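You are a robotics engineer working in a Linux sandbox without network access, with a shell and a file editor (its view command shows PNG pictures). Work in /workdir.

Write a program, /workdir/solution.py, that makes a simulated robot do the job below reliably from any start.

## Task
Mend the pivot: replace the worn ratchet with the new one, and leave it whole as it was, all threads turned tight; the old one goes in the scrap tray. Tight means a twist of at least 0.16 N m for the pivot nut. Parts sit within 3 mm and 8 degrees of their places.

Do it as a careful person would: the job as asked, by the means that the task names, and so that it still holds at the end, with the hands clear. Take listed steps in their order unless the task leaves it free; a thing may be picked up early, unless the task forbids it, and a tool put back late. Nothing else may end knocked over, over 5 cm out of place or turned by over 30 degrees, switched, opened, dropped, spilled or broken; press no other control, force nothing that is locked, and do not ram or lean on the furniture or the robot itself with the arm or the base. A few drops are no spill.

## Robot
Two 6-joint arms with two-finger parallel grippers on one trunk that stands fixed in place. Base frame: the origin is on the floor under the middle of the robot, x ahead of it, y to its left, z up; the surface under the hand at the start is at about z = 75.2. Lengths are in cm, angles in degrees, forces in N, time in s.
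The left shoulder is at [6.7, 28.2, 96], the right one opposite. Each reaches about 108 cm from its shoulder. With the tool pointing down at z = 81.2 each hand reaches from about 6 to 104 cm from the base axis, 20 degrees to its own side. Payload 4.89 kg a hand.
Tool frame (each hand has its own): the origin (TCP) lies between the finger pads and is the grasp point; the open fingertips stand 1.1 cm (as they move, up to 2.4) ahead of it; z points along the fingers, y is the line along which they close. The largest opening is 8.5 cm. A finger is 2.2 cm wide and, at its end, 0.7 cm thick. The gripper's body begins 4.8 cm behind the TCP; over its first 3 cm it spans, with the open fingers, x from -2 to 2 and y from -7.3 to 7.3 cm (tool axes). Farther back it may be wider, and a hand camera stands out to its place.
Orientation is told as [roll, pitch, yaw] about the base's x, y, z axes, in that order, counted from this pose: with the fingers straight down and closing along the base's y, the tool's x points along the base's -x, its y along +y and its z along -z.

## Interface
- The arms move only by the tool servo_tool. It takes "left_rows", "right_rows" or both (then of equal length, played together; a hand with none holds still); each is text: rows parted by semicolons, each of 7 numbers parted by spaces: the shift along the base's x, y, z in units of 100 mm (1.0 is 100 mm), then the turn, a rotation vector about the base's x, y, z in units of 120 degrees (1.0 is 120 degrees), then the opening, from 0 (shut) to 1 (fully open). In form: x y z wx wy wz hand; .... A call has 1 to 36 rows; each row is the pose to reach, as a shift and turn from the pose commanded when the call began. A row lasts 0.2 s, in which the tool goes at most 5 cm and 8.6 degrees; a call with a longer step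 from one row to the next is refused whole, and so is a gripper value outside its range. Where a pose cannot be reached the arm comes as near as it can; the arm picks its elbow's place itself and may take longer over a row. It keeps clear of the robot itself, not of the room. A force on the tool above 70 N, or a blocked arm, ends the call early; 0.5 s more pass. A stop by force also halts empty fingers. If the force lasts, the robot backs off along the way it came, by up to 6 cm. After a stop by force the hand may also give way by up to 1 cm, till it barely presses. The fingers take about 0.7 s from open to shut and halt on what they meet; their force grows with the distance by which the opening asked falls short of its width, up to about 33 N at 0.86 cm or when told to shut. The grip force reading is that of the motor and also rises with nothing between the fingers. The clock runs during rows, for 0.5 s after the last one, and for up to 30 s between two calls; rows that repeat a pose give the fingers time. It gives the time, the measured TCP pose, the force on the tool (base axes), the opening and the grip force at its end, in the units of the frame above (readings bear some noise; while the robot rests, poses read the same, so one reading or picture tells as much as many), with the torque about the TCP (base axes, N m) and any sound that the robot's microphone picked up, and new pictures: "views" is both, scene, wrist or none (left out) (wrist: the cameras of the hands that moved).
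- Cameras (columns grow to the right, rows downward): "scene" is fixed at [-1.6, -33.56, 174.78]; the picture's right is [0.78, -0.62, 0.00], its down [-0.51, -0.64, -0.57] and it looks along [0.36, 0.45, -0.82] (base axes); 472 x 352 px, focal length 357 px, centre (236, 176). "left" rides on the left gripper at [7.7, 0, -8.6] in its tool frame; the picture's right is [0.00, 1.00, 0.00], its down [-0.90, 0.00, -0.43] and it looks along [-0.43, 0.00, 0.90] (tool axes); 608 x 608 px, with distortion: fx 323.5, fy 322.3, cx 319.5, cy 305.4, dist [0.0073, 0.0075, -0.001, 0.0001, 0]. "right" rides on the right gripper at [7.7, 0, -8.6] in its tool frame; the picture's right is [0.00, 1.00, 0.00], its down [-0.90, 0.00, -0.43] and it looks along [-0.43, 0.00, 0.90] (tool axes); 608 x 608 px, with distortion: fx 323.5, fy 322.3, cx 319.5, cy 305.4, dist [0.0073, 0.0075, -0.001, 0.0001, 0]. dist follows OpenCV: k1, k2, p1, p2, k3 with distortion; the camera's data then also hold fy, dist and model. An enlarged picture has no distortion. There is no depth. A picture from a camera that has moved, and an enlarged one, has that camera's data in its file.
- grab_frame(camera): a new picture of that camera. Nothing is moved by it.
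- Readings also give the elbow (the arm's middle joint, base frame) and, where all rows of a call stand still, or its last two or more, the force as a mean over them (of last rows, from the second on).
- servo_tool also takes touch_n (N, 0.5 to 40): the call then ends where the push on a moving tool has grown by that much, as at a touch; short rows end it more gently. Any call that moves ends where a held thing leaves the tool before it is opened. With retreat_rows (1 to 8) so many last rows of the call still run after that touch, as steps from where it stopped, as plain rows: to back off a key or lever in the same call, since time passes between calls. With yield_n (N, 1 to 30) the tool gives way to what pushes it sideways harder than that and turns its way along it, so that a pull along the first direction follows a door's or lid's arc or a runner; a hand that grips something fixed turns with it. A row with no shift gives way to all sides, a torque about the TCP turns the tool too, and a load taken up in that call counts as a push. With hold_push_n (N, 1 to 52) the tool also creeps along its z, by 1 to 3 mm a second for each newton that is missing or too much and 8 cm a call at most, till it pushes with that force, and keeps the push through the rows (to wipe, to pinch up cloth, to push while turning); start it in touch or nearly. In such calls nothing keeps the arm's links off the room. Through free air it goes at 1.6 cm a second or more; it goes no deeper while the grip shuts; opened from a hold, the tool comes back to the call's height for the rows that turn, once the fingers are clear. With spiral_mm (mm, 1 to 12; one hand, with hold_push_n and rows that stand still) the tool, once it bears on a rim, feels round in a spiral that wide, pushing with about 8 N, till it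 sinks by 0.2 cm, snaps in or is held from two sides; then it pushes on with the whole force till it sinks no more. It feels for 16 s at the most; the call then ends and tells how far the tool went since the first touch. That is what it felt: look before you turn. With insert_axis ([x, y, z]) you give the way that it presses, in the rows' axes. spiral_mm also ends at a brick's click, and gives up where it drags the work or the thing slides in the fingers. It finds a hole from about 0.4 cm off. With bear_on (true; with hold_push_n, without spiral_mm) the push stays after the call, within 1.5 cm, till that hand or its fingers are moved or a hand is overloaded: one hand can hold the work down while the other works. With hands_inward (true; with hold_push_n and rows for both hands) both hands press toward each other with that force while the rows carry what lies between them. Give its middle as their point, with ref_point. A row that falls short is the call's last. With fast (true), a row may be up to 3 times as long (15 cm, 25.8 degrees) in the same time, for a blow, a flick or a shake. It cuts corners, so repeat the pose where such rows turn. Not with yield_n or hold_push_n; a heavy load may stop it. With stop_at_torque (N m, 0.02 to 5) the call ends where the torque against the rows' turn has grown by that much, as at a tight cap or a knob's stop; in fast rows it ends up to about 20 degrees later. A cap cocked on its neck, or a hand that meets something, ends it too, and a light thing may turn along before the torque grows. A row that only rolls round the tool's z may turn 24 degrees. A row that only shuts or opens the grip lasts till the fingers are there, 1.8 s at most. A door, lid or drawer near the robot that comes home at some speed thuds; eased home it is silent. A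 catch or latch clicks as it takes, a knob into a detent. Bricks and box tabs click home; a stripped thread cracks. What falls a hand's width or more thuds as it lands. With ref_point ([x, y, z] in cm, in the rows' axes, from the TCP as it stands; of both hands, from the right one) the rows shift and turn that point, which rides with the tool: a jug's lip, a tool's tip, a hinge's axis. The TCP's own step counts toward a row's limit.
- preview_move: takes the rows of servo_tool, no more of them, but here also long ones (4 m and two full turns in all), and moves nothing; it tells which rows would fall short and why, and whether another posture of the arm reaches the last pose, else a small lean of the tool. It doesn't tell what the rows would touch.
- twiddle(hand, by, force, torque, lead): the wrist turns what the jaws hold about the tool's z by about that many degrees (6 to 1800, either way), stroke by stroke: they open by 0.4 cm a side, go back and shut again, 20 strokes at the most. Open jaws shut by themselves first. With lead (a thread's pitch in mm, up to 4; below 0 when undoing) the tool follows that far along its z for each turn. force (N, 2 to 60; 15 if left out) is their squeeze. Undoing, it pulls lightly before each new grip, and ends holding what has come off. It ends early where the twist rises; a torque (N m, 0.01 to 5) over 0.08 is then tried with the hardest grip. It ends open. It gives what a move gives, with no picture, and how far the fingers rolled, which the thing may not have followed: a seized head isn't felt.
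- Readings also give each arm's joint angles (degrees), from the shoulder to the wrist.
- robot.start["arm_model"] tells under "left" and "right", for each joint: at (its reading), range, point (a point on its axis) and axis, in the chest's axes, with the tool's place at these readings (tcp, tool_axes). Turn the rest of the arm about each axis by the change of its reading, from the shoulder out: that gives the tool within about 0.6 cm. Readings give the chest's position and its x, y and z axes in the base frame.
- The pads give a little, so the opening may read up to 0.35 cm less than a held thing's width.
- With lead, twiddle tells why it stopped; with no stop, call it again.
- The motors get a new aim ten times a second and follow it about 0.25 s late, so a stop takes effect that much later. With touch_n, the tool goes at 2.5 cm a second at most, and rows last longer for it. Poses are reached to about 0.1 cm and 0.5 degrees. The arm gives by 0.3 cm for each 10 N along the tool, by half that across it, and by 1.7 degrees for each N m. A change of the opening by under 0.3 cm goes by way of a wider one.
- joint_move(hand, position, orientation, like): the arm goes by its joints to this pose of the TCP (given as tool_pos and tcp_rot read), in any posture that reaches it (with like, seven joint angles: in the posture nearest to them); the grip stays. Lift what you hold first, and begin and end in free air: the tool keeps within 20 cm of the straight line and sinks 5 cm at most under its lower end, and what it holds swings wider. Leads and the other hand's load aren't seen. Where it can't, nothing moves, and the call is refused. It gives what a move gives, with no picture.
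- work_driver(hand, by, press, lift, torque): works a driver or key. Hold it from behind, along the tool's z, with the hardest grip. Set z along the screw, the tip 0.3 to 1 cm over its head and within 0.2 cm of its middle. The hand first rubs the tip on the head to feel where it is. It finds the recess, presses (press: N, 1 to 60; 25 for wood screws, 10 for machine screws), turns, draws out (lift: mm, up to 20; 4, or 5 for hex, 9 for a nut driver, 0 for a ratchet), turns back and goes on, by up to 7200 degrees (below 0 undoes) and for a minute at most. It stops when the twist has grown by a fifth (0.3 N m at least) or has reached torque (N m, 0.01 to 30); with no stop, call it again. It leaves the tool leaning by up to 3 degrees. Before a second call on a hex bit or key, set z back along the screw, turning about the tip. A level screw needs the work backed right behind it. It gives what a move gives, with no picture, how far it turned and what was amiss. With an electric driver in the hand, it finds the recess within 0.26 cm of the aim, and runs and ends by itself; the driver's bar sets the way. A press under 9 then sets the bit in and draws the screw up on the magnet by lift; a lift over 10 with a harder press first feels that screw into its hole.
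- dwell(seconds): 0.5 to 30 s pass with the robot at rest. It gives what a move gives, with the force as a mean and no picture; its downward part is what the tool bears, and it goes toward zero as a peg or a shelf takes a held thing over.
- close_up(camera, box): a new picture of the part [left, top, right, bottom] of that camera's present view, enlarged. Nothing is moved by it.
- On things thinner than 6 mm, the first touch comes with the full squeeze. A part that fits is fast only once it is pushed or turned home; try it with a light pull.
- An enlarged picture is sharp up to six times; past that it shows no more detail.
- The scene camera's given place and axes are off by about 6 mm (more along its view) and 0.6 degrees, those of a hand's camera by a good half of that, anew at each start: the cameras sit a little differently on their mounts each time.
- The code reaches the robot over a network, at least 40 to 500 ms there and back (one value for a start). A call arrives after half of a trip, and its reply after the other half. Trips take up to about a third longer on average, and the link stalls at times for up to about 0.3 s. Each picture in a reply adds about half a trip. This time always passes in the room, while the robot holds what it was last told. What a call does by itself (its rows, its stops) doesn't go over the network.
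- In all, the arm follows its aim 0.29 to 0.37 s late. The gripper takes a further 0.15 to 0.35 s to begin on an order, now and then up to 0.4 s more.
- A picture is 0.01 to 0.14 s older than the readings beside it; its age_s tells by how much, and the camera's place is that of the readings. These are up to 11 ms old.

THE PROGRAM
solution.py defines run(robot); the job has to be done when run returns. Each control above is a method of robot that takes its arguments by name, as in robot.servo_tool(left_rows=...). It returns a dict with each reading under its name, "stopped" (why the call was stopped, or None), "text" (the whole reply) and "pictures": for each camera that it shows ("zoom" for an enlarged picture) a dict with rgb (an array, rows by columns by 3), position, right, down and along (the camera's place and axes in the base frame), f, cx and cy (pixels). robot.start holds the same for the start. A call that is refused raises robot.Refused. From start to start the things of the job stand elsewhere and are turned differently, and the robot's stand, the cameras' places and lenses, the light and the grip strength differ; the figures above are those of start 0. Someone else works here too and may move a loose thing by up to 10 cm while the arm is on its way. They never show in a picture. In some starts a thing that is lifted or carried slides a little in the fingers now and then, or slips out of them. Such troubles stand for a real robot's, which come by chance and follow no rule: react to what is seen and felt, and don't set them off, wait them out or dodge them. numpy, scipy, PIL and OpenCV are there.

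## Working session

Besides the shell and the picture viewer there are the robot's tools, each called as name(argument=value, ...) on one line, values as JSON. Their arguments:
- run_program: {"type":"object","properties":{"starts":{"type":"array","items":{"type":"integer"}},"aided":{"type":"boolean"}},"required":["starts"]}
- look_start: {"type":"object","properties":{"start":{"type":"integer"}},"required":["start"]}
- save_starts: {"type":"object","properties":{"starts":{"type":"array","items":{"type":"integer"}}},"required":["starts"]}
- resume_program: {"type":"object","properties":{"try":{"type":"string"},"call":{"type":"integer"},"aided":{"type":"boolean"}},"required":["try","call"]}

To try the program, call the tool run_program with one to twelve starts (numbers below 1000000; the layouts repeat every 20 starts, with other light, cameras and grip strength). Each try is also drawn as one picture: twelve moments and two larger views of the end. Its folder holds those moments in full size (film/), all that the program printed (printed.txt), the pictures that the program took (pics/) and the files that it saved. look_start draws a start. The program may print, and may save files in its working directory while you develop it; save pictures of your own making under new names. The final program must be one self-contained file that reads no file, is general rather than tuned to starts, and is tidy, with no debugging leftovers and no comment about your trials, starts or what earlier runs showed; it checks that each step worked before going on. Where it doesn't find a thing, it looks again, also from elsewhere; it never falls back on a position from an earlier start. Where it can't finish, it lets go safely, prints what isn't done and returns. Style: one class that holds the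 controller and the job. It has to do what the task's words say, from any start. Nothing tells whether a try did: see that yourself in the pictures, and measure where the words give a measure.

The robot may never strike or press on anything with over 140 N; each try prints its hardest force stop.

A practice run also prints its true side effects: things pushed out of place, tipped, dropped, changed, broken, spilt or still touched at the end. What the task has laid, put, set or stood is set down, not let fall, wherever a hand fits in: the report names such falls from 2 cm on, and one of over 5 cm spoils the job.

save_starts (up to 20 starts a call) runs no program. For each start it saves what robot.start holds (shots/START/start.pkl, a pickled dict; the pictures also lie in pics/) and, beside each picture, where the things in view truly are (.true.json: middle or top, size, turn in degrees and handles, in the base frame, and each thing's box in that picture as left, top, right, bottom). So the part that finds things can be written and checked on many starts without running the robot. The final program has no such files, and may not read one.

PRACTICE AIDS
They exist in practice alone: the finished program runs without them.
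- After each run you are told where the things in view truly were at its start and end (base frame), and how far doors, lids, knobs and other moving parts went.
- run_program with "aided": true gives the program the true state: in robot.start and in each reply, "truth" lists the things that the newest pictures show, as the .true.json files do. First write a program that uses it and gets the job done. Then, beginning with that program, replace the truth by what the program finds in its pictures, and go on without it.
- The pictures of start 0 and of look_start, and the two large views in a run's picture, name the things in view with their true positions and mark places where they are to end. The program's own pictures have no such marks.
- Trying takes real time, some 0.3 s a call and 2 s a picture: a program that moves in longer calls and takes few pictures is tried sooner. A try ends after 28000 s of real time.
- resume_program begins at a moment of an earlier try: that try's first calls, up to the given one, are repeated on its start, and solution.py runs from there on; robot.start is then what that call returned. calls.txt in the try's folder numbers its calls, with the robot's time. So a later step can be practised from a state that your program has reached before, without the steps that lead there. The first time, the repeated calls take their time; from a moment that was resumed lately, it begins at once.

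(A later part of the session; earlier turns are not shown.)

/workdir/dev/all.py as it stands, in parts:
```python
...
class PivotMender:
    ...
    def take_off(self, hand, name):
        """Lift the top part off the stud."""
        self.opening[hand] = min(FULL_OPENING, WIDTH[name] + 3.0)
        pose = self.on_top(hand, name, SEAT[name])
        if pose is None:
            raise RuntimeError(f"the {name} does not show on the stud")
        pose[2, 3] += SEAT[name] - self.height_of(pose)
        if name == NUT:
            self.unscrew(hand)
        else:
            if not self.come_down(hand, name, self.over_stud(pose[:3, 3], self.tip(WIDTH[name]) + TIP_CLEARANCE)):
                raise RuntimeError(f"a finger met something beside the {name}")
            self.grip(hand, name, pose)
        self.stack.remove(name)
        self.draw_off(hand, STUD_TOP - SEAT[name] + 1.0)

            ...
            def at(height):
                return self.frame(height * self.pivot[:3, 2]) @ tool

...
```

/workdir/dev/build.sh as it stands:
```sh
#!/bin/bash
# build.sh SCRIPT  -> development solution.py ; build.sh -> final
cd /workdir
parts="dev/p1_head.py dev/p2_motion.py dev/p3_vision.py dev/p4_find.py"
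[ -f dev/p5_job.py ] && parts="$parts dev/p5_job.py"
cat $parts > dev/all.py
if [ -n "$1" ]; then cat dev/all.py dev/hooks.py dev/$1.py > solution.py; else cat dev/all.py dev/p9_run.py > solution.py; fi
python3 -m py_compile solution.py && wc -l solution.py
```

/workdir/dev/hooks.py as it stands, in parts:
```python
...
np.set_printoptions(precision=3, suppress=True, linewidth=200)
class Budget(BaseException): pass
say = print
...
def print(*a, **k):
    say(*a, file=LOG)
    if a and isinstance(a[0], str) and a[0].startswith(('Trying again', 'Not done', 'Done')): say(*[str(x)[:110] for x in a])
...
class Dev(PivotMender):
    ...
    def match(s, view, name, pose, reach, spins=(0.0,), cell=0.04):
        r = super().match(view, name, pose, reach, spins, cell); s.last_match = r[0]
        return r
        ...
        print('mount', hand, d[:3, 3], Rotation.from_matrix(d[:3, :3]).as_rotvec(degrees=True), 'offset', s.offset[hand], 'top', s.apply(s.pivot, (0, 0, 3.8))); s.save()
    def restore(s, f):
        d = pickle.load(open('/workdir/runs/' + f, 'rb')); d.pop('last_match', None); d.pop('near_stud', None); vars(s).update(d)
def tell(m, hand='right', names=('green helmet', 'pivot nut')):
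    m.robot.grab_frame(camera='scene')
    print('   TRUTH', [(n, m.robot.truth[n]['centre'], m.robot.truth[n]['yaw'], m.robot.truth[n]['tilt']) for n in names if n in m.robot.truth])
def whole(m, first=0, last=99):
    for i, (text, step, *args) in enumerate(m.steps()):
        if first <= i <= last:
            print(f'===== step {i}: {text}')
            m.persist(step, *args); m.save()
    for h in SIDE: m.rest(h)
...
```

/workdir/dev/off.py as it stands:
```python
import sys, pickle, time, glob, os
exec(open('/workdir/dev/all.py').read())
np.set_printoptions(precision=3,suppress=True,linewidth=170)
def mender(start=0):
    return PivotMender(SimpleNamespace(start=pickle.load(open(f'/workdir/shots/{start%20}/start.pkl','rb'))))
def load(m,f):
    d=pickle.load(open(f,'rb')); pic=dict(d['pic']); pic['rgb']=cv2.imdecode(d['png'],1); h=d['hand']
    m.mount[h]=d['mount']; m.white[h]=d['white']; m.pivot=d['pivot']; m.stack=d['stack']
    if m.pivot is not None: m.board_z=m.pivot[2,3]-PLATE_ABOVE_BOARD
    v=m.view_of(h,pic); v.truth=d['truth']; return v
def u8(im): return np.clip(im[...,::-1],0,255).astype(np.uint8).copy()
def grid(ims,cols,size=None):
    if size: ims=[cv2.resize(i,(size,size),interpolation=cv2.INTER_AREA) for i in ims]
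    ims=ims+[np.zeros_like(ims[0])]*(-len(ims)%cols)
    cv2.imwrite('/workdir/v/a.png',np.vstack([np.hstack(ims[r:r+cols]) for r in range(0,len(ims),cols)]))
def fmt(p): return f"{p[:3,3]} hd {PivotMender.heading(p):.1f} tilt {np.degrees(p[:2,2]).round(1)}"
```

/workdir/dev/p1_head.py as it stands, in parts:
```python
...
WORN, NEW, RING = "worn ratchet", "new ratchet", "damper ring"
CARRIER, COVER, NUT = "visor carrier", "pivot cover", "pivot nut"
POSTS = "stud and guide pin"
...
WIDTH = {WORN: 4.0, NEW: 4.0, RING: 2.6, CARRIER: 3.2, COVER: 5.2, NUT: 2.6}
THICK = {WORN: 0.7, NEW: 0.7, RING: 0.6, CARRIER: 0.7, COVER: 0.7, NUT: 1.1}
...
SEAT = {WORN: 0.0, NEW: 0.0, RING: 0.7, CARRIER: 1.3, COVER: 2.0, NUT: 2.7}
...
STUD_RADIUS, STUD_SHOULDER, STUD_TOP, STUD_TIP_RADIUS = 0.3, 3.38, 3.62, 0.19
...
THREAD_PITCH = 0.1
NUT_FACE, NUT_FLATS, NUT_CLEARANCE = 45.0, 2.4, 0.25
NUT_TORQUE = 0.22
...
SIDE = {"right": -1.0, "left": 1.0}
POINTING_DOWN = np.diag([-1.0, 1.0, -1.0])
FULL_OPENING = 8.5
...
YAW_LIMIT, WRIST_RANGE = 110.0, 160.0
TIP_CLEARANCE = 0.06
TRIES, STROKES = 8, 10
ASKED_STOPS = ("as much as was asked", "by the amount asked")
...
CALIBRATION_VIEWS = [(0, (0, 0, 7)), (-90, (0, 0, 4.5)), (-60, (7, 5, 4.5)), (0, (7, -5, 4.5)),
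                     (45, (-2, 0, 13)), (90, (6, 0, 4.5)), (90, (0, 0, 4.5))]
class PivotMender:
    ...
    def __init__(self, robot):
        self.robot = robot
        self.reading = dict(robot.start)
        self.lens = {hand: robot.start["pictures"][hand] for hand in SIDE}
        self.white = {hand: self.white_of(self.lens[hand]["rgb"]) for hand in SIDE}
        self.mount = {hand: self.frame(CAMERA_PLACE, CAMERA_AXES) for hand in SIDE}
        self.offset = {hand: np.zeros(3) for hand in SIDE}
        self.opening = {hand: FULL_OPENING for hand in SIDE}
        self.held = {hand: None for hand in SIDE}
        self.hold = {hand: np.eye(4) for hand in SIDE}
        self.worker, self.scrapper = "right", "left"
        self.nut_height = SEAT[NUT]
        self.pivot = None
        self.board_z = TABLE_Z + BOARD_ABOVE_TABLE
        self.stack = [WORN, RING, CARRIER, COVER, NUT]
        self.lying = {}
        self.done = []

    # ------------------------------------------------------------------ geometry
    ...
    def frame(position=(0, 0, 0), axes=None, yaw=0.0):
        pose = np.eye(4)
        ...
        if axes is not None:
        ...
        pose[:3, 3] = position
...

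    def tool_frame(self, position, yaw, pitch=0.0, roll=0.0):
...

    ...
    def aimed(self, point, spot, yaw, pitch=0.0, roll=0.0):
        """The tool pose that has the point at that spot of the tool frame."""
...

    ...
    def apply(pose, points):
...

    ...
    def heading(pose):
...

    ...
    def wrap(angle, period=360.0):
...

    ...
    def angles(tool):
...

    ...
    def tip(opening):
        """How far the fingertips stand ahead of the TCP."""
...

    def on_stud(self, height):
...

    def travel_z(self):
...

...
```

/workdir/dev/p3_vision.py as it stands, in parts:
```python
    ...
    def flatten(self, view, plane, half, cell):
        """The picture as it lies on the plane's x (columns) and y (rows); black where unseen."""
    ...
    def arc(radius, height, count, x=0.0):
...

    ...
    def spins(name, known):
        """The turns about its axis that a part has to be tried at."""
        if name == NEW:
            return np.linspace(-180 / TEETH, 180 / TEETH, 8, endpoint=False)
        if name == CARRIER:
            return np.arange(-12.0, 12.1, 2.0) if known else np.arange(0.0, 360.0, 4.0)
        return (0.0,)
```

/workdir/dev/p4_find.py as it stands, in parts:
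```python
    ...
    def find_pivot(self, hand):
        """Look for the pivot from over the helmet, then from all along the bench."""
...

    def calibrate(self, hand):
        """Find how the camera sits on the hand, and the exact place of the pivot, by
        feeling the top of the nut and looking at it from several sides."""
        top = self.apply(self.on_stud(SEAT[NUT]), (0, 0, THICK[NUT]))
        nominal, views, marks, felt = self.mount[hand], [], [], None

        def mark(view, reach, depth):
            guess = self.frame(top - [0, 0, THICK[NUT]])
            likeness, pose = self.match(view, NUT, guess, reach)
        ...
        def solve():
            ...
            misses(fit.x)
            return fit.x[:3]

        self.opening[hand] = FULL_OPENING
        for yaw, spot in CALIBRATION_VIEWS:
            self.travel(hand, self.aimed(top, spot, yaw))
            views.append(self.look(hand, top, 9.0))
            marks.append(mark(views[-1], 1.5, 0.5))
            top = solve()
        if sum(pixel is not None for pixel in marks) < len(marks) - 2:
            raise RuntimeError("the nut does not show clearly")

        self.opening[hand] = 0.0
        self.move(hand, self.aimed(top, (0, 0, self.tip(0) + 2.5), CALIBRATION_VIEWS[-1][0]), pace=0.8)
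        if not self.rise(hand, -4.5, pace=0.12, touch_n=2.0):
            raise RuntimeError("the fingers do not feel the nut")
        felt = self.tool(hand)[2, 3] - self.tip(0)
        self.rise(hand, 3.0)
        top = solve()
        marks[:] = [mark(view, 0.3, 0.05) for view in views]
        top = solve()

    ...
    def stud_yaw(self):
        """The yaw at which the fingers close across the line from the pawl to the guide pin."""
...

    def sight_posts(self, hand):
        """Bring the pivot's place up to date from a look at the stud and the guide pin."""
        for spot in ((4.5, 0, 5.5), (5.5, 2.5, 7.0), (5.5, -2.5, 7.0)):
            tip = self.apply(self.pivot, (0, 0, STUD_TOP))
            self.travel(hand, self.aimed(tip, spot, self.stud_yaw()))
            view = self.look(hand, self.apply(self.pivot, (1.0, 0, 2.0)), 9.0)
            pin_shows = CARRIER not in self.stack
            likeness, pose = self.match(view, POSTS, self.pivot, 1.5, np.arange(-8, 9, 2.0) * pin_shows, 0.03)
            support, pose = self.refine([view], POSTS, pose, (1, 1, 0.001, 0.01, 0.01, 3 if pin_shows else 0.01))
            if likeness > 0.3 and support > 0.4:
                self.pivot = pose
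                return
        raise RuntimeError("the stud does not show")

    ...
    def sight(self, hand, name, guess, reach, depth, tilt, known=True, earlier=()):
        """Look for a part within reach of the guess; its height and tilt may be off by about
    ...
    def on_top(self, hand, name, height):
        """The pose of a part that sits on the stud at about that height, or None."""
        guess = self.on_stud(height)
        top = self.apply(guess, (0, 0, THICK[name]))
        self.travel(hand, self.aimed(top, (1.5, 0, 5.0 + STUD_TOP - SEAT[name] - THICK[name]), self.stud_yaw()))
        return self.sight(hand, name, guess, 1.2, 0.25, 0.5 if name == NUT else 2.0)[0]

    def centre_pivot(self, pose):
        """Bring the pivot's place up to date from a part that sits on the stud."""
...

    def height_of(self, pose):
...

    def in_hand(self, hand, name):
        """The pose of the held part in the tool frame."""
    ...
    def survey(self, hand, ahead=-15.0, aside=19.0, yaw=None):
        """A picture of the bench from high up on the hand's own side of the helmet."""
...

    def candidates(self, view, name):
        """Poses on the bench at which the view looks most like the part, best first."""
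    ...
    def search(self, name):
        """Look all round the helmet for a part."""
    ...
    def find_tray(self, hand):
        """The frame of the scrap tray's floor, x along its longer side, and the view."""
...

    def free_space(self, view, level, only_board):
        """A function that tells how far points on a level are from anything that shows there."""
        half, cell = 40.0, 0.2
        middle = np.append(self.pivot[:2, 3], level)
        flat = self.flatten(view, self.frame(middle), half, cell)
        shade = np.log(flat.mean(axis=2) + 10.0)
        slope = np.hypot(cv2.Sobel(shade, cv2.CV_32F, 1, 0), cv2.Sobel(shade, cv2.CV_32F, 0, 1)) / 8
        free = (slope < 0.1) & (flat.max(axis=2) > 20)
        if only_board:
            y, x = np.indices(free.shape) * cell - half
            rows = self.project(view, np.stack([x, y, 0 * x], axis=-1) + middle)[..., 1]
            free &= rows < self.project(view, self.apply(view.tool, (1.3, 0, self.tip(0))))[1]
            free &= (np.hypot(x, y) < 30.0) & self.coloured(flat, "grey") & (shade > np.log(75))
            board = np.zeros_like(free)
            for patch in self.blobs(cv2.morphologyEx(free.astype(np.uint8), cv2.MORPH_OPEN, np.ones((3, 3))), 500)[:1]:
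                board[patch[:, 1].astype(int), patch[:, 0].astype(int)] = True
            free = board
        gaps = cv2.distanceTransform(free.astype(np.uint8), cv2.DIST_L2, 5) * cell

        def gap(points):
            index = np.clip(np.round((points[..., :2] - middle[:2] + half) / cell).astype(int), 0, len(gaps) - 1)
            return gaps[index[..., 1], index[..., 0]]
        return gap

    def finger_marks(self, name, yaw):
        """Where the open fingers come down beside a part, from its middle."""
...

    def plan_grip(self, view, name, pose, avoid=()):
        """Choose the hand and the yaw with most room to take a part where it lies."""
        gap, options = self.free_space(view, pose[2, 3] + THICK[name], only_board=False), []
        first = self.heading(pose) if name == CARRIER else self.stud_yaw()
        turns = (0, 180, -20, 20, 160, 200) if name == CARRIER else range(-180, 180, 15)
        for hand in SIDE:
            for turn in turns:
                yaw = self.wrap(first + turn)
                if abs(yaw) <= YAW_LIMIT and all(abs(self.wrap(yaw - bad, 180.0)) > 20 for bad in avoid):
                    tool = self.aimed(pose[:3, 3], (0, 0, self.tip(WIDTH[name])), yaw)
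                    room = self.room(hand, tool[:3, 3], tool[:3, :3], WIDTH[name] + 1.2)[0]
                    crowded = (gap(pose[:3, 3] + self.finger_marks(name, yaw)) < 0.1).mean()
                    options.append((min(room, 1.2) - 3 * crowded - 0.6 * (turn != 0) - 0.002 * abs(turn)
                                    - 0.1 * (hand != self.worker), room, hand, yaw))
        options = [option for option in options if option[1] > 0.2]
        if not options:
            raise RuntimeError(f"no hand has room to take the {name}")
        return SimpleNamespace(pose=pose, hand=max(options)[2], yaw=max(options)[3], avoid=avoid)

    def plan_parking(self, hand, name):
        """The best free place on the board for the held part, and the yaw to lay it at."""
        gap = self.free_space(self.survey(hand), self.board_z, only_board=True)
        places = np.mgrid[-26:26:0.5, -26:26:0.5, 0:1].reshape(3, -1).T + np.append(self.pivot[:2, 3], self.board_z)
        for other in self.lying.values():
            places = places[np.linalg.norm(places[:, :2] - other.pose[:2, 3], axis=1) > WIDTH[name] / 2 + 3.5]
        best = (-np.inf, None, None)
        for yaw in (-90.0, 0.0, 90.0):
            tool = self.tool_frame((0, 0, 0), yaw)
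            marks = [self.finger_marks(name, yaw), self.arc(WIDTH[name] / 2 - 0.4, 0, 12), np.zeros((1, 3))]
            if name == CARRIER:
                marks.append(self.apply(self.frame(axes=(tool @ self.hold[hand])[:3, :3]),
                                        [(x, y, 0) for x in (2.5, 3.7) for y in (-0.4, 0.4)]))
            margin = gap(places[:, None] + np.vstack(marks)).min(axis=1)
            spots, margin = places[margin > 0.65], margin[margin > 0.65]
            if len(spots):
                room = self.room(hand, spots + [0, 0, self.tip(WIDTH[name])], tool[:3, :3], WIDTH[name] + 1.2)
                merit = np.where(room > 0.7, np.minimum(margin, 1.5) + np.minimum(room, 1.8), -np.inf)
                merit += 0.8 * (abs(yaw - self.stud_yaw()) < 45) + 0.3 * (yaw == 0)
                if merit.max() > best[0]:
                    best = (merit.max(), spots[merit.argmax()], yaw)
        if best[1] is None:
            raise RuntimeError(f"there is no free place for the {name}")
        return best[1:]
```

```bash
cd /workdir; cat > dev/p2_motion.py <<'E'

    # ------------------------------------------------------------------ motion

    def call(self, control, **arguments):
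        reply = getattr(self.robot, control)(**arguments)
        self.reading.update(reply)
        return reply

    def tool(self, hand):
        roll, pitch, yaw = self.reading[f"{hand}_tcp_rot"]
        return self.tool_frame(self.offset[hand] + self.reading[f"{hand}_tool_pos"], yaw, pitch, roll)

    def wound(self, hand):
        """How far the wrist is turned from the middle of its range, anticlockwise from above."""
        return SIDE[hand] * self.reading[f"{hand}_joint angles"][6]

    @staticmethod
    def step_between(origin, pose):
        turn = Rotation.from_matrix(pose[:3, :3] @ origin[:3, :3].T)
        return np.append(pose[:3, 3] - origin[:3, 3], turn.as_rotvec(degrees=True))

    def stepped(self, pose, step):
        turn = Rotation.from_rotvec(step[3:], degrees=True).as_matrix()
        return self.frame(pose[:3, 3] + step[:3], turn @ pose[:3, :3])

    def send(self, hand, steps, **options):
        """Run rows, each a shift and a turn. Returns whether a touch or a twist ended them.

        The arm scatters round its aim, so rows are counted from an estimate of that aim,
        which follows the readings slowly, and not from the last reading."""
        steps = np.asarray(steps, float)
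        rows = np.column_stack([steps / [10, 10, 10, 120, 120, 120],
                                np.full(len(steps), self.opening[hand] / FULL_OPENING)])
        text = ";".join(" ".join(f"{value:.5f}" for value in row) for row in rows)
        stopped = self.call("servo_tool", **{f"{hand}_rows": text}, **options)["stopped"]
        aim = self.stepped(self.aim[hand], steps[-1])
        miss = self.step_between(aim, self.tool(hand))
        if stopped or np.linalg.norm(miss[:3]) > 0.6 or np.linalg.norm(miss[3:]) > 3.0:
            aim = self.tool(hand)
        elif steps.any() and np.linalg.norm(self.reading[f"{hand}_ft_force"]) < 2.0:
            aim = self.stepped(aim, 0.25 * miss)
        self.aim[hand] = aim
        if stopped and not any(words in stopped for words in ASKED_STOPS):
            raise RuntimeError(stopped)
        return bool(stopped)

    def slide(self, hand, shift, pace, **options):
        """Shift the tool at pace cm a row. Returns whether a touch ended the move."""
        count = int(np.clip(np.ceil(np.linalg.norm(shift) / pace), 1, 36))
        return self.send(hand, np.linspace(np.zeros(6), np.append(shift, np.zeros(3)), count + 1)[1:], **options)

    def rise(self, hand, height, pace=3.0, **options):
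        return self.slide(hand, (0, 0, height), pace, **options)

    def move(self, hand, goal, pace=3.0, **options):
        """Go straight to the goal at pace cm a row. Returns whether a touch ended the move."""
        for _ in range(2):
            start, end = (np.append(pose[:3, 3], self.angles(pose)) for pose in (self.aim[hand], goal))
            yaw = self.wound(hand) - SIDE[hand] * self.reading[f"{hand}_joint angles"][0]
            start[5] += 360.0 * round((yaw - start[5]) / 360.0)
            count = max(np.linalg.norm(end[:3] - start[:3]) / pace, np.linalg.norm(end[3:] - start[3:]) / 7.0, 1)
            poses = [self.tool_frame(step[:3], step[5], step[4], step[3])
                     for step in np.linspace(start, end, int(np.ceil(count)) + 1)[1:]]
            size = 24 if np.linalg.norm(end[3:] - start[3:]) > 170 else 36
            for first in range(0, len(poses), size):
                steps = [self.step_between(self.aim[hand], pose) for pose in poses[first:first + size]]
                if self.send(hand, steps, **options):
                    return True
            if np.linalg.norm(self.tool(hand)[:3, 3] - goal[:3, 3]) < 0.4:
                return False
        raise RuntimeError(f"the {hand} hand does not reach its goal")

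    def set_fingers(self, hand, opening):
        self.opening[hand] = min(opening, FULL_OPENING)
        self.send(hand, np.zeros((1, 6)))

    def travel(self, hand, goal):
        """Go up, over the helmet and down to the goal, with the other hand out of the way."""
        for other in SIDE:
            if other != hand:
                self.rest(other)
        self.hop(hand, goal)

    def hop(self, hand, goal):
        here, level = self.tool(hand), self.travel_z()
        near_stud = self.pivot is not None and all(
            np.linalg.norm(pose[:2, 3] - self.pivot[:2, 3]) < 9.0 and pose[2, 3] > level - 2.0
            for pose in (here, goal))
        step = self.step_between(here, goal)
        if not near_stud and (np.linalg.norm(step[:2]) > 1.5 or np.linalg.norm(step[3:]) > 5):
            if here[2, 3] < level - 1.5:
                self.rise(hand, level - here[2, 3])
            if goal[2, 3] < level - 1.5:
                self.move(hand, self.frame((0, 0, level - goal[2, 3])) @ goal)
        self.move(hand, goal)

    def rest(self, hand):
        """Bring a hand to its own side, high over the bench."""
        middle = 0.0 if self.pivot is None else self.pivot[1, 3]
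        aside = max(32.0, SIDE[hand] * middle + 28.0)
        here = self.tool(hand)[:3, 3]
        if SIDE[hand] * here[1] < aside - 2.0 or here[2] < self.travel_z() + 3.0:
            self.hop(hand, self.tool_frame((36.0, SIDE[hand] * aside, self.travel_z() + 8.0), 0.0))

    def grip(self, hand, name, pose):
        """Shut the fingers on a part that has that pose, and check that they hold it."""
        self.set_fingers(hand, 0.0)
        if not self.spans(hand, name):
            self.set_fingers(hand, max(WIDTH[name], self.reading[f"{hand}_opening"]) + 1.0)
            raise RuntimeError(f"the fingers did not close on the {name}")
        self.held[hand] = name
        self.hold[hand] = np.linalg.inv(self.tool(hand)) @ pose
        self.hold[hand][1, 3] = 0.0

    def release(self, hand):
        self.set_fingers(hand, WIDTH[self.held[hand]] + 0.9)
        self.held[hand] = None

    def spans(self, hand, name):
        """Whether the fingers stand as far apart as the part is wide."""
        return 0.9 * WIDTH[name] - 0.25 < self.reading[f"{hand}_opening"] < WIDTH[name] + 0.35

    def holds(self, hand):
        """Whether the part that the hand took is still between its fingers."""
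        return self.held[hand] is not None and self.spans(hand, self.held[hand])
E
python3 - <<'E'
p='/workdir/dev/p2_motion.py'; s=open(p).read()
s=s.replace('''        near_stud = self.pivot is not None and all(
            np.linalg.norm(pose[:2, 3] - self.pivot[:2, 3]) < 9.0 and pose[2, 3] > level - 2.0
            for pose in (here, goal))
''','').replace("if not near_stud and (np.linalg.norm(step[:2]) > 1.5 or np.linalg.norm(step[3:]) > 5):","if np.linalg.norm(step[:2]) > 1.5 or np.linalg.norm(step[3:]) > 5:")
open(p,'w').write(s)
p='/workdir/dev/p1_head.py'; s=open(p).read()
s=s.replace('''        self.opening = {hand''','''        self.aim = {hand: self.tool(hand) for hand in SIDE}
        self.opening = {hand''')
s=s.replace("        self.done = []\n","")
open(p,'w').write(s)
p='/workdir/dev/hooks.py'; s=open(p).read()
s=s.replace("d.pop('near_stud', None)","d.pop('near_stud', None); d.pop('aim', None)")
s=s.replace("vars(s).update(d)","vars(s).update(d); s.aim = {h: s.tool(h) for h in SIDE}")
s=s.replace('''    def restore(s, f):''','''    def turn_nut(s, *a, **k):
        r = super().turn_nut(*a, **k)
        if WATCH: tell(s)
        return r
    def restore(s, f):''')
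s=s.replace("class Budget(","WATCH = False\nclass Budget(")
open(p,'w').write(s)

p='/workdir/dev/p4_find.py'; s=open(p).read()
old=s[s.index('        self.opening[hand] = 0.0\n        self.move(hand, self.aimed(top, (0, 0, self.tip(0) + 2.5)'):s.index('        top = solve()\n        marks[:]')]
s=s.replace(old,'''        felt = self.feel(hand, top, CALIBRATION_VIEWS[-1][0], 2.5)
''')
s=s.replace('''    def calibrate(self, hand):''','''    def feel(self, hand, point, yaw, doubt):
        """The height at which the shut fingertips touch, within doubt of a point's."""
        self.opening[hand] = 0.0
        self.move(hand, self.aimed(point, (0, 0, self.tip(0) + doubt), yaw), pace=0.8)
        if not self.rise(hand, -1.8 * doubt, pace=0.12, touch_n=2.0):
            raise RuntimeError("the fingers feel nothing")
        height = self.tool(hand)[2, 3] - self.tip(0)
        self.rise(hand, 3.0)
        self.opening[hand] = FULL_OPENING
        return height

    def calibrate(self, hand):''')
s=s.replace("np.arange(-8, 9, 2.0) * pin_shows","np.arange(-16, 17, 2.0) if pin_shows else [0]")
s=s.replace('''            likeness, pose = self.match(view, POSTS, self.pivot, 1.5, np.arange(-16, 17, 2.0) if pin_shows else [0], 0.03)
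''','''            spins = np.arange(-16, 17, 2.0) if pin_shows else (0.0,)
            likeness, pose = self.match(view, POSTS, self.pivot, 1.5, spins, 0.03)
''')
old=s[s.index('    def plan_parking'):]
new='''    def plan_parking(self, hand, name):
        """The best free place on the board for the held part, and the yaw to lay it at."""
        for ahead, aside, yaw in ((-10, 12, 0.0), (-15, 19, None), (4, 20, 0.0), (-12, -4, 0.0)):
            gap = self.free_space(self.survey(hand, ahead, aside, yaw), self.board_z, behind=WIDTH[name] / 2)
            options = [option for yaw in (-90.0, 0.0, 90.0) for option in self.parking_at(hand, name, yaw, gap)]
            if options:
                return max(options, key=lambda option: option[0])[1:]
        raise RuntimeError(f"there is no free place for the {name}")

    def parking_at(self, hand, name, yaw, gap):
        """Merit, place and yaw of each way to lay the held part down at that yaw."""
        places = np.mgrid[-26:26:0.5, -26:26:0.5, 0:1].reshape(3, -1).T + np.append(self.pivot[:2, 3], self.board_z)
        for other in self.lying.values():
            places = places[np.linalg.norm(places[:, :2] - other.pose[:2, 3], axis=1) > WIDTH[name] / 2 + 3.5]
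        turn = self.tool_frame((0, 0, 0), yaw)[:3, :3]
        marks = [self.finger_marks(name, yaw), self.arc(WIDTH[name] / 2 - 0.4, 0, 12), np.zeros((1, 3))]
        if name == CARRIER:
            tab = [(x, y, 0) for x in (2.5, 3.7) for y in (-0.4, 0.4)]
            marks.append(self.apply(self.frame(axes=turn @ self.hold[hand][:3, :3]), tab))
        margins = gap(places[:, None] + np.vstack(marks)).min(axis=1)
        places, margins = places[margins > 0.65], margins[margins > 0.65]
        if not len(places):
            return []
        rooms = self.room(hand, places + [0, 0, self.tip(WIDTH[name])], turn, WIDTH[name] + 1.2)
        liking = 0.8 * (abs(yaw - self.stud_yaw()) < 45) + 0.3 * (yaw == 0)
        return [(min(margin, 1.5) + min(room, 1.8) + liking, place, yaw)
                for place, margin, room in zip(places, margins, rooms) if room > 0.7]
'''
s=s.replace(old,new)
s=s.replace('''    def free_space(self, view, level, only_board):
        """A function that tells how far points on a level are from anything that shows there."""''','''    def free_space(self, view, level, behind=None):
        """A function that tells how far points on a level are from anything that shows there.
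        With behind, the radius of a held part, only the bare board that shows past it is free."""''')
s=s.replace("        if only_board:\n","        if behind is not None:\n").replace("(1.3, 0, self.tip(0))","(behind + 0.2, 0, self.tip(0))").replace(", only_board=False)",")")
open(p,'w').write(s)
p='/workdir/dev/p3_vision.py'; s=open(p).read()
s=s.replace("np.arange(-12.0, 12.1, 2.0)","np.arange(-20.0, 20.1, 2.0)")
open(p,'w').write(s)
E
cat > dev/p5_job.py <<'E'

    # ------------------------------------------------------------------ taking and laying

    def over_stud(self, point, ahead):
        """The tool pose along the stud that has the point so far ahead of the TCP."""
        turn = self.frame(yaw=self.stud_yaw() - self.heading(self.pivot))[:3, :3]
        return self.frame(point, self.pivot[:3, :3] @ turn @ POINTING_DOWN) @ self.frame((0, 0, -ahead))

    def come_down(self, hand, name, tool):
        """Bring the open fingers down round a part. Returns whether nothing stopped them early."""
        self.opening[hand] = WIDTH[name] + 1.1
        self.move(hand, tool @ self.frame((0, 0, -1.6)), pace=0.8)
        self.move(hand, tool, pace=0.2, touch_n=4.0)
        return self.apply(np.linalg.inv(self.tool(hand)), tool[:3, 3])[2] < 0.25

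    def draw_off(self, hand, length):
        """Draw the held part straight up, feeling for a snag."""
        name = self.held[hand]
        if self.slide(hand, -length * self.aim[hand][:3, 2], 0.3, touch_n=8.0):
            self.release(hand)
            raise RuntimeError(f"the {name} sticks")
        if not self.holds(hand):
            raise RuntimeError(f"the {name} slipped from the fingers")

    def take_off(self, hand, name):
        """Lift the top part off the stud."""
        if name == NUT:
            self.unscrew(hand)
        else:
            pose = self.on_top(hand, name, SEAT[name])
            if pose is None:
                raise RuntimeError(f"the {name} does not show on the stud")
            pose[2, 3] += SEAT[name] - self.height_of(pose)
            self.centre_pivot(pose)
            if not self.come_down(hand, name, self.over_stud(pose[:3, 3], self.tip(WIDTH[name]) + TIP_CLEARANCE)):
                raise RuntimeError(f"a finger met something beside the {name}")
            self.grip(hand, name, pose)
        self.stack.remove(name)
        self.draw_off(hand, STUD_TOP + 1.0 - self.held_height(hand))

    def held_height(self, hand):
        return self.height_of(self.tool(hand) @ self.hold[hand])

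    def pick_up(self, name):
        """Take a part from where it lies on the bench. Returns the hand that holds it."""
        plan = self.lying.pop(name)
        hand, pose, views = plan.hand, plan.pose, []
        self.opening[hand] = WIDTH[name] + 2.0
        for height, reach in ((10.0, 2.0), (5.0, 0.8)):
            self.travel(hand, self.aimed(pose[:3, 3], (0, 0, height), plan.yaw))
            pose, view = self.sight(hand, name, pose, reach, 0.3, 2.0, earlier=views)
            if pose is None:
                raise RuntimeError(f"the {name} is not where it was")
            views.append(view)
        tool = self.aimed(pose[:3, 3], (0, 0, self.tip(WIDTH[name]) + TIP_CLEARANCE), plan.yaw)
        if not self.come_down(hand, name, tool):
            self.lying[name] = self.plan_grip(views[0], name, pose, (*plan.avoid, plan.yaw))
            raise RuntimeError(f"a finger met something beside the {name}")
        self.grip(hand, name, pose)
        self.draw_off(hand, 1.8)
        return hand

    def lay(self, hand, name, place, yaw):
        """Set the held part down at a place, by touch. Returns the pose in which it lies."""
        bottom = self.hold[hand][:3, 3]
        self.travel(hand, self.aimed(place + [0, 0, 4.0], bottom, yaw))
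        if not (self.rise(hand, -2.8, pace=0.5, touch_n=4.0) or self.rise(hand, -2.6, pace=0.15, touch_n=3.0)):
            raise RuntimeError(f"nothing bears the {name}")
        pose = self.tool(hand) @ self.hold[hand]
        if pose[2, 3] > place[2] + 0.7:
            raise RuntimeError(f"something lies where the {name} should go")
        self.release(hand)
        self.rise(hand, 4.0, pace=1.0)
        pose = self.sight(hand, name, self.frame((*pose[:2, 3], place[2]), yaw=self.heading(pose)), 1.5, 0.3, 3.0)[0]
        if pose is None:
            raise RuntimeError(f"the {name} does not lie where it was set down")
        return pose

    def get(self, name, hand):
        """Have the part in a hand, wherever it is. Returns that hand."""
        for side in SIDE:
            if self.held[side] == name:
                return side
        self.locate(name)
        if name not in self.stack:
            return self.pick_up(name)
        self.take_off(hand, name)
        return hand

    def locate(self, name):
        """Find a part whose place is not known: on the stud or on the bench."""
        if name in self.stack or name in self.lying or name in self.held.values():
            return
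        if abs(sum(THICK[part] for part in self.stack) - SEAT[name]) < 0.1:
            pose = self.on_top(self.worker, name, STUD_SHOULDER if name == NUT else SEAT[name])
            if pose is not None:
                self.stack.append(name)
                return
        self.search(name)

    def park(self, hand, name):
        place, yaw = self.plan_parking(hand, name)
        pose = self.lay(hand, name, place, yaw)
        self.lying[name] = SimpleNamespace(pose=pose, hand=hand, yaw=yaw, avoid=())

    # ------------------------------------------------------------------ the thread

    def roll(self, hand, degrees, pace=22.5):
        """Set the fingers, then turn about the stud."""
        count = int(np.ceil(max(abs(degrees) / pace, 1)))
        self.send(hand, np.linspace(np.zeros(6), np.append(np.zeros(3), self.pivot[:3, 2] * degrees), count + 1))

    def turn_nut(self, hand, degrees, press, limit, pace=22.5):
        """Turn the nut (above 0 undoes) and follow its thread, bearing on it with press newtons
        to steady the helmet. Returns whether a torque of limit ended the turn."""
        turns = np.linspace(0, degrees, int(np.ceil(abs(degrees) / pace)) + 1)
        turns = np.append(turns, degrees)
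        lifts = turns / 360 * THREAD_PITCH
        lifts[:-1] -= press / ARM_STIFFNESS
        before, axis = self.wound(hand), self.pivot[:3, 2]
        stopped = self.send(hand, np.hstack([np.outer(lifts, axis), np.outer(turns, axis)]), stop_at_torque=limit)
        self.nut_height = max(SEAT[NUT], self.nut_height + (self.wound(hand) - before) / 360 * THREAD_PITCH)
        return stopped

    def steadying(self, hand):
        """The press that the grip on the nut can pass on without sliding."""
        return min(12.0, 0.4 * self.reading[f"{hand}_grip_force"])

    def reach_nut(self, hand):
        """Bring the open fingers down round the nut on the stud."""
        pose = self.on_top(hand, NUT, self.nut_height)
        if pose is None:
            raise RuntimeError("the nut does not show on the stud")
        if abs(self.height_of(pose) - self.nut_height) > 0.25:
            self.nut_height = max(self.height_of(pose), SEAT[NUT])
        self.centre_pivot(pose)
        tool = self.over_stud(self.on_stud(self.nut_height)[:3, 3], self.tip(NUT_FLATS) + NUT_CLEARANCE)
        if not self.come_down(hand, NUT, tool):
            raise RuntimeError("a finger met something beside the nut")

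    def take_flats(self, hand, way):
        """Wind the open fingers back for a stroke (way 1 undoes, -1 tightens) and shut them
        across two flats of the nut. Returns the turn that the wrist has room for."""
        turn = -way * NUT_FACE * np.floor((way * self.wound(hand) + WRIST_RANGE) / NUT_FACE)
        goal = self.on_stud(self.nut_height + self.tip(NUT_FLATS) + NUT_CLEARANCE)[:3, 3]
        for _ in range(3):
            self.opening[hand] = WIDTH[NUT] + 1.0
            self.roll(hand, turn)
            if np.linalg.norm(goal - self.aim[hand][:3, 3]) > 0.06:
                self.slide(hand, goal - self.aim[hand][:3, 3], 0.3)
            self.set_fingers(hand, 0.0)
            if not self.spans(hand, NUT):
                raise RuntimeError("the fingers did not close on the nut")
            if self.reading[f"{hand}_opening"] < NUT_FLATS + 0.15:
                break
            turn = way * NUT_FACE / 2
        return way * WRIST_RANGE - self.wound(hand)

    def nut_is_loose(self, hand):
        """Pull lightly on the nut: one that is off its thread follows."""
        return not self.slide(hand, 0.5 * self.pivot[:3, 2], 0.07, touch_n=3.0)

    def unscrew(self, hand):
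        self.reach_nut(hand)
        for _ in range(STROKES):
            turn = self.take_flats(hand, 1)
            last_turns = self.nut_height + turn / 360 * THREAD_PITCH > STUD_SHOULDER - 0.16
            press, limit = (3.0, 0.2) if last_turns else (self.steadying(hand), 0.4)
            if (self.turn_nut(hand, turn, press, limit) or last_turns) and self.nut_is_loose(hand):
                ahead = self.tip(NUT_FLATS) + NUT_CLEARANCE
                self.grip(hand, NUT, self.tool(hand) @ self.frame((0, 0, ahead), POINTING_DOWN))
                return
        raise RuntimeError("the nut does not come off")

    def start_thread(self, hand):
        """Turn the held nut on the tip of the stud, and check that the thread holds it."""
        self.nut_height = self.held_height(hand)
        before = self.wound(hand)
        if self.turn_nut(hand, -WRIST_RANGE - before, 5.0, 0.2, pace=12.0):
            self.turn_nut(hand, before - self.wound(hand), 0.0, 0.3, pace=12.0)
        if self.nut_is_loose(hand):
            self.rise(hand, 1.0)
            raise RuntimeError("the nut does not take the thread")

    def twist(self, hand):
        """The mean tightening torque that the hand keeps on the nut."""
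        torques = [self.reading[f"{hand}_wrist_torque"]]
        torques += [self.call("dwell", seconds=0.5)[f"{hand}_wrist_torque"] for _ in range(2)]
        return float(np.mean(torques, axis=0) @ self.pivot[:3, 2])

    def tighten(self, hand):
        """Run the nut down, then turn it on in small steps until it is tight."""
        self.reach_nut(hand)
        for _ in range(STROKES):
            turn = self.take_flats(hand, -1)
            if self.turn_nut(hand, turn, self.steadying(hand), 0.14):
                break
        for _ in range(4):
            turn = self.take_flats(hand, -1)
            depth = self.steadying(hand) / ARM_STIFFNESS
            self.slide(hand, -depth * self.pivot[:3, 2], 0.2)
            for _ in range(min(int(-turn / 15), 6)):
                self.roll(hand, -15.0, pace=4.0)
                twist = self.twist(hand)
                print("   twist", round(twist, 3), "height", round(self.nut_height, 3))
                if twist > NUT_TORQUE:
                    break
            self.slide(hand, depth * self.pivot[:3, 2], 0.2)
            self.set_fingers(hand, WIDTH[NUT] + 1.0)
            if twist > NUT_TORQUE:
                self.rise(hand, 3.0)
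                return
        raise RuntimeError("the nut does not come tight")

    # ------------------------------------------------------------------ fitting

    def fit(self, hand, name):
        """Thread the held part on the stud and lower it until it bears."""
        seat = STUD_SHOULDER - 0.2 if name == NUT else SEAT[name]
        for _ in range(4):
            self.sight_posts(hand)
            hold = self.in_hand(hand, name)
            axis = self.pivot[:3, 2]
            tool = self.over_stud(self.pivot[:3, 3], 0.0)
            if name == CARRIER:
                tool = self.stepped(tool, np.append(
                    np.zeros(3), axis * self.wrap(self.heading(self.pivot) - self.heading(tool @ hold))))
            tool[:3, 3] += self.on_stud(STUD_TOP + 0.5)[:3, 3] - (tool @ hold)[:3, 3]
            self.move(hand, self.frame(0.8 * axis) @ tool, pace=1.0)
            self.move(hand, tool, pace=0.5)
            for turn, touch in ((0, 3.0), (0, 5.0), (2.5, 4.0), (-5, 4.0), (7.5, 4.0), (-10, 4.0)):
                if turn:
                    self.slide(hand, 0.2 * axis, 0.2)
                    self.roll(hand, turn)
                self.slide(hand, (seat - 0.4 - self.held_height(hand)) * axis, 0.12, touch_n=touch)
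                height = self.held_height(hand)
                print("   height", round(height, 2), "seat", seat, "lateral", self.apply(np.linalg.inv(self.pivot), (self.tool(hand) @ hold)[:3, 3]))
                if height < seat + 0.25:
                    return
                if height > STUD_SHOULDER:
                    break
            self.draw_off(hand, STUD_TOP + 1.2 - height)
        raise RuntimeError(f"the {name} does not go on the stud")

    # ------------------------------------------------------------------ the job

    def set_aside(self, name):
        self.locate(name)
        if name not in self.lying:
            self.park(self.get(name, self.worker), name)

    def scrap(self, name):
        hand = self.get(name, self.scrapper)
        tray = self.find_tray(hand)
        pose = self.lay(hand, name, tray[:3, 3], self.wrap(self.heading(tray) + 90.0, 180.0))
        self.lying[name] = SimpleNamespace(pose=pose)

    def put_on(self, name):
        self.locate(name)
        if name not in self.stack:
            hand = self.get(name, self.worker)
            self.fit(hand, name)
            if name == NUT:
                self.start_thread(hand)
            self.release(hand)
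            height = self.nut_height if name == NUT else SEAT[name]
            self.slide(hand, (STUD_TOP + 1.0 - height) * self.pivot[:3, 2], 1.0)
            if name != NUT and self.on_top(hand, name, height) is None:
                raise RuntimeError(f"the {name} does not show on the stud")
            self.stack.append(name)

    def secure(self):
        """Put the nut on and turn it tight; then feel whether the stack is as low as it was."""
        self.put_on(NUT)
        self.tighten(self.worker)
        top = self.on_stud(SEAT[NUT] + THICK[NUT])[:3, 3]
        excess = self.feel(self.worker, top, self.stud_yaw(), 1.2) - top[2]
        print("   excess", excess)
        if excess > 0.25:
            self.nut_height = SEAT[NUT] + excess
            self.take_off(self.worker, NUT)
            raise RuntimeError("the nut binds above its seat")

    def back_off(self):
        """After a mishap: note what has left the fingers, and lift the hands clear."""
        for hand in SIDE:
            if not self.holds(hand):
                self.held[hand] = None
                if self.opening[hand] == 0.0:
                    self.set_fingers(hand, self.reading[f"{hand}_opening"] + 1.0)
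            short = self.travel_z() - self.tool(hand)[2, 3]
            if short > 0.5:
                self.rise(hand, short, pace=1.5)

    def persist(self, step, *arguments):
        """Do a step, starting it afresh after each mishap."""
        for _ in range(TRIES - 1):
            try:
                return step(*arguments)
            except RuntimeError as mishap:
                print(f"Trying again: {mishap}.")
                self.back_off()
        return step(*arguments)

    def prepare(self):
        self.find_pivot("right")
        for hand in ("left", "right"):
            self.calibrate(hand)

    def steps(self):
        return ([("find the pivot", self.prepare), ("find the new ratchet", self.locate, NEW)]
                + [(f"take off the {name}", self.set_aside, name) for name in (NUT, COVER, CARRIER, RING)]
                + [("put the worn ratchet in the scrap tray", self.scrap, WORN)]
                + [(f"put on the {name}", self.put_on, name) for name in (NEW, RING, CARRIER, COVER)]
                + [("put on the nut and turn it tight", self.secure)])
E
python3 - <<'E'
p='/workdir/dev/p1_head.py'; s=open(p).read()
s=s.replace("TIP_CLEARANCE = 0.06","TIP_CLEARANCE = 0.06\nARM_STIFFNESS = 33.0")
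open(p,'w').write(s)
p='/workdir/dev/p4_find.py'; s=open(p).read()
s=s.replace('''        guess = self.on_stud(height)
''','''        self.opening[hand] = min(FULL_OPENING, WIDTH[name] + 3.0)
        guess = self.on_stud(height)
''')
open(p,'w').write(s)
E
cat > dev/s2.py <<'E'
BUDGET = 620
TRIES = 4
WATCH = True
def script(m): whole(m)
E
dev/build.sh s2; cat > dev/t11.py <<'E'
exec(open('/workdir/dev/off.py').read())
ims=[]
for s in (0,2,13):
    m=mender(s); m.reading['chest position']=m.robot.start['chest position']
    fs=sorted(glob.glob(f'runs/008_start{s}/v*.pkl'))[-3:]
    for f in fs[:2]:
        v=load(m,f); fl=m.flatten(v,m.frame((*m.pivot[:2,3],m.board_z)),30,0.1); print('station',v.tool[:3,3]-m.pivot[:3,3], m.angles(v.tool))
        gap=m.free_space(v,m.board_z,2.6); t=np.arange(-300,301)*.1; x,y=np.meshgrid(t,t); g=gap(np.stack([x,y],-1)+m.pivot[:2,3])
        im=u8(fl); im[g==0]=im[g==0]*.5+[0,0,90]
        m.survey=lambda *a,v=v: v
        t0=time.time(); c=m.candidates(v,NEW); print(s,'cands',[p[:3,3] for p in c[:3]],time.time()-t0)
        m.lying={NEW:m.plan_grip(v,NEW,c[0])}; print(m.lying[NEW].hand,m.lying[NEW].yaw)
        for name in (NUT,COVER,CARRIER,RING):
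            m.hold['right']=m.frame((0,0,2.4),POINTING_DOWN); t0=time.time()
            try: P,yaw=m.plan_parking('right',name)
            except RuntimeError as e: print(e); continue
            print('  ',name,P-m.pivot[:3,3],yaw,round(time.time()-t0,2)); m.lying[name]=SimpleNamespace(pose=m.frame(P))
            cv2.circle(im,tuple(((P-m.pivot[:3,3])[:2]*10+300).astype(int)),int(WIDTH[name]*5),(255,255,0),1)
        ims.append(im[::-1])
grid(ims,3,400)
E
python3 dev/t11.py
```

```text
1254 solution.py
station [ -8.064 -18.898   9.206] [-0.128  0.241  0.006]
0 cands [array([ 25.957, -14.051,  75.812]), array([25.357, -7.011, 75.812]), array([ 36.597, -15.131,  75.812])] 2.52752423286438
right 89.38743066915049
   pivot nut [ -1.   -20.   -27.25] 90.0 0.44
   pivot cover [-17.5    0.5  -27.25] 0.0 0.24
   visor carrier [-18.5   -5.   -27.25] 0.0 0.28
   damper ring [-11.   -20.   -27.25] 90.0 0.34
station [ -7.984 -19.088   8.896] [ 0.131 -0.202 89.833]
0 cands [array([ 25.837, -13.811,  75.812]), array([25.237, -6.651, 75.812]), array([ 36.477, -14.891,  75.812])] 3.363269567489624
right 14.38743066915049
   pivot nut [-11.   -20.   -27.25] 90.0 0.43
there is no free place for the pivot cover
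   visor carrier [ -1.5  -20.   -27.25] 90.0 0.3
   damper ring [-18.5   -4.   -27.25] 0.0 0.36
station [ -7.948 -19.058   8.933] [0.1   0.305 0.068]
2 cands [array([ 31.022, -28.857,  75.845]), array([ 30.422, -21.817,  75.845]), array([ 41.662, -29.937,  75.845])] 2.4630730152130127
right 90.2551725930964
   pivot nut [-11.   -20.   -27.25] 90.0 0.4
   pivot cover [-17.5   -5.5  -27.25] 0.0 0.24
   visor carrier [-18.5    0.   -27.25] 0.0 0.27
   damper ring [ -1.   -20.   -27.25] 90.0 0.29
station [ -7.885 -18.81    9.103] [ 0.388 -0.356 89.815]
2 cands [array([ 30.782, -28.857,  75.845]), array([ 30.302, -21.697,  75.845]), array([ 52.062, -29.937,  75.845])] 2.8195931911468506
right 90.2551725930964
   pivot nut [-11.   -20.   -27.25] 90.0 0.38
there is no free place for the pivot cover
   visor carrier [ -1.   -20.   -27.25] 90.0 0.29
   damper ring [-18.5   -5.   -27.25] 0.0 0.36
station [ -7.939 -19.113   8.858] [ 0.393 -0.367  0.147]
13 cands [array([ 31.133, -18.988,  75.832]), array([ 41.653, -19.948,  75.832]), array([ 52.373, -19.948,  75.832])] 2.614051580429077
right 89.38355191937916
   pivot nut [-11.   -20.   -27.25] 90.0 0.37
   pivot cover [-17.5    2.   -27.25] 0.0 0.25
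   visor carrier [ -1.5  -20.   -27.25] 90.0 0.31
   damper ring [-18.5   -3.   -27.25] 0.0 0.33
station [ -8.027 -18.982   8.926] [-0.153 -0.134 89.758]
13 cands [array([ 31.013, -18.868,  75.832]), array([ 52.373, -19.828,  75.832]), array([ 41.653, -19.828,  75.832])] 3.1854472160339355
right 89.38355191937916
   pivot nut [-11.   -20.   -27.25] 90.0 0.37
there is no free place for the pivot cover
   visor carrier [ -1.   -20.   -27.25] 90.0 0.25
   damper ring [-18.5   -5.   -27.25] 0.0 0.3
```

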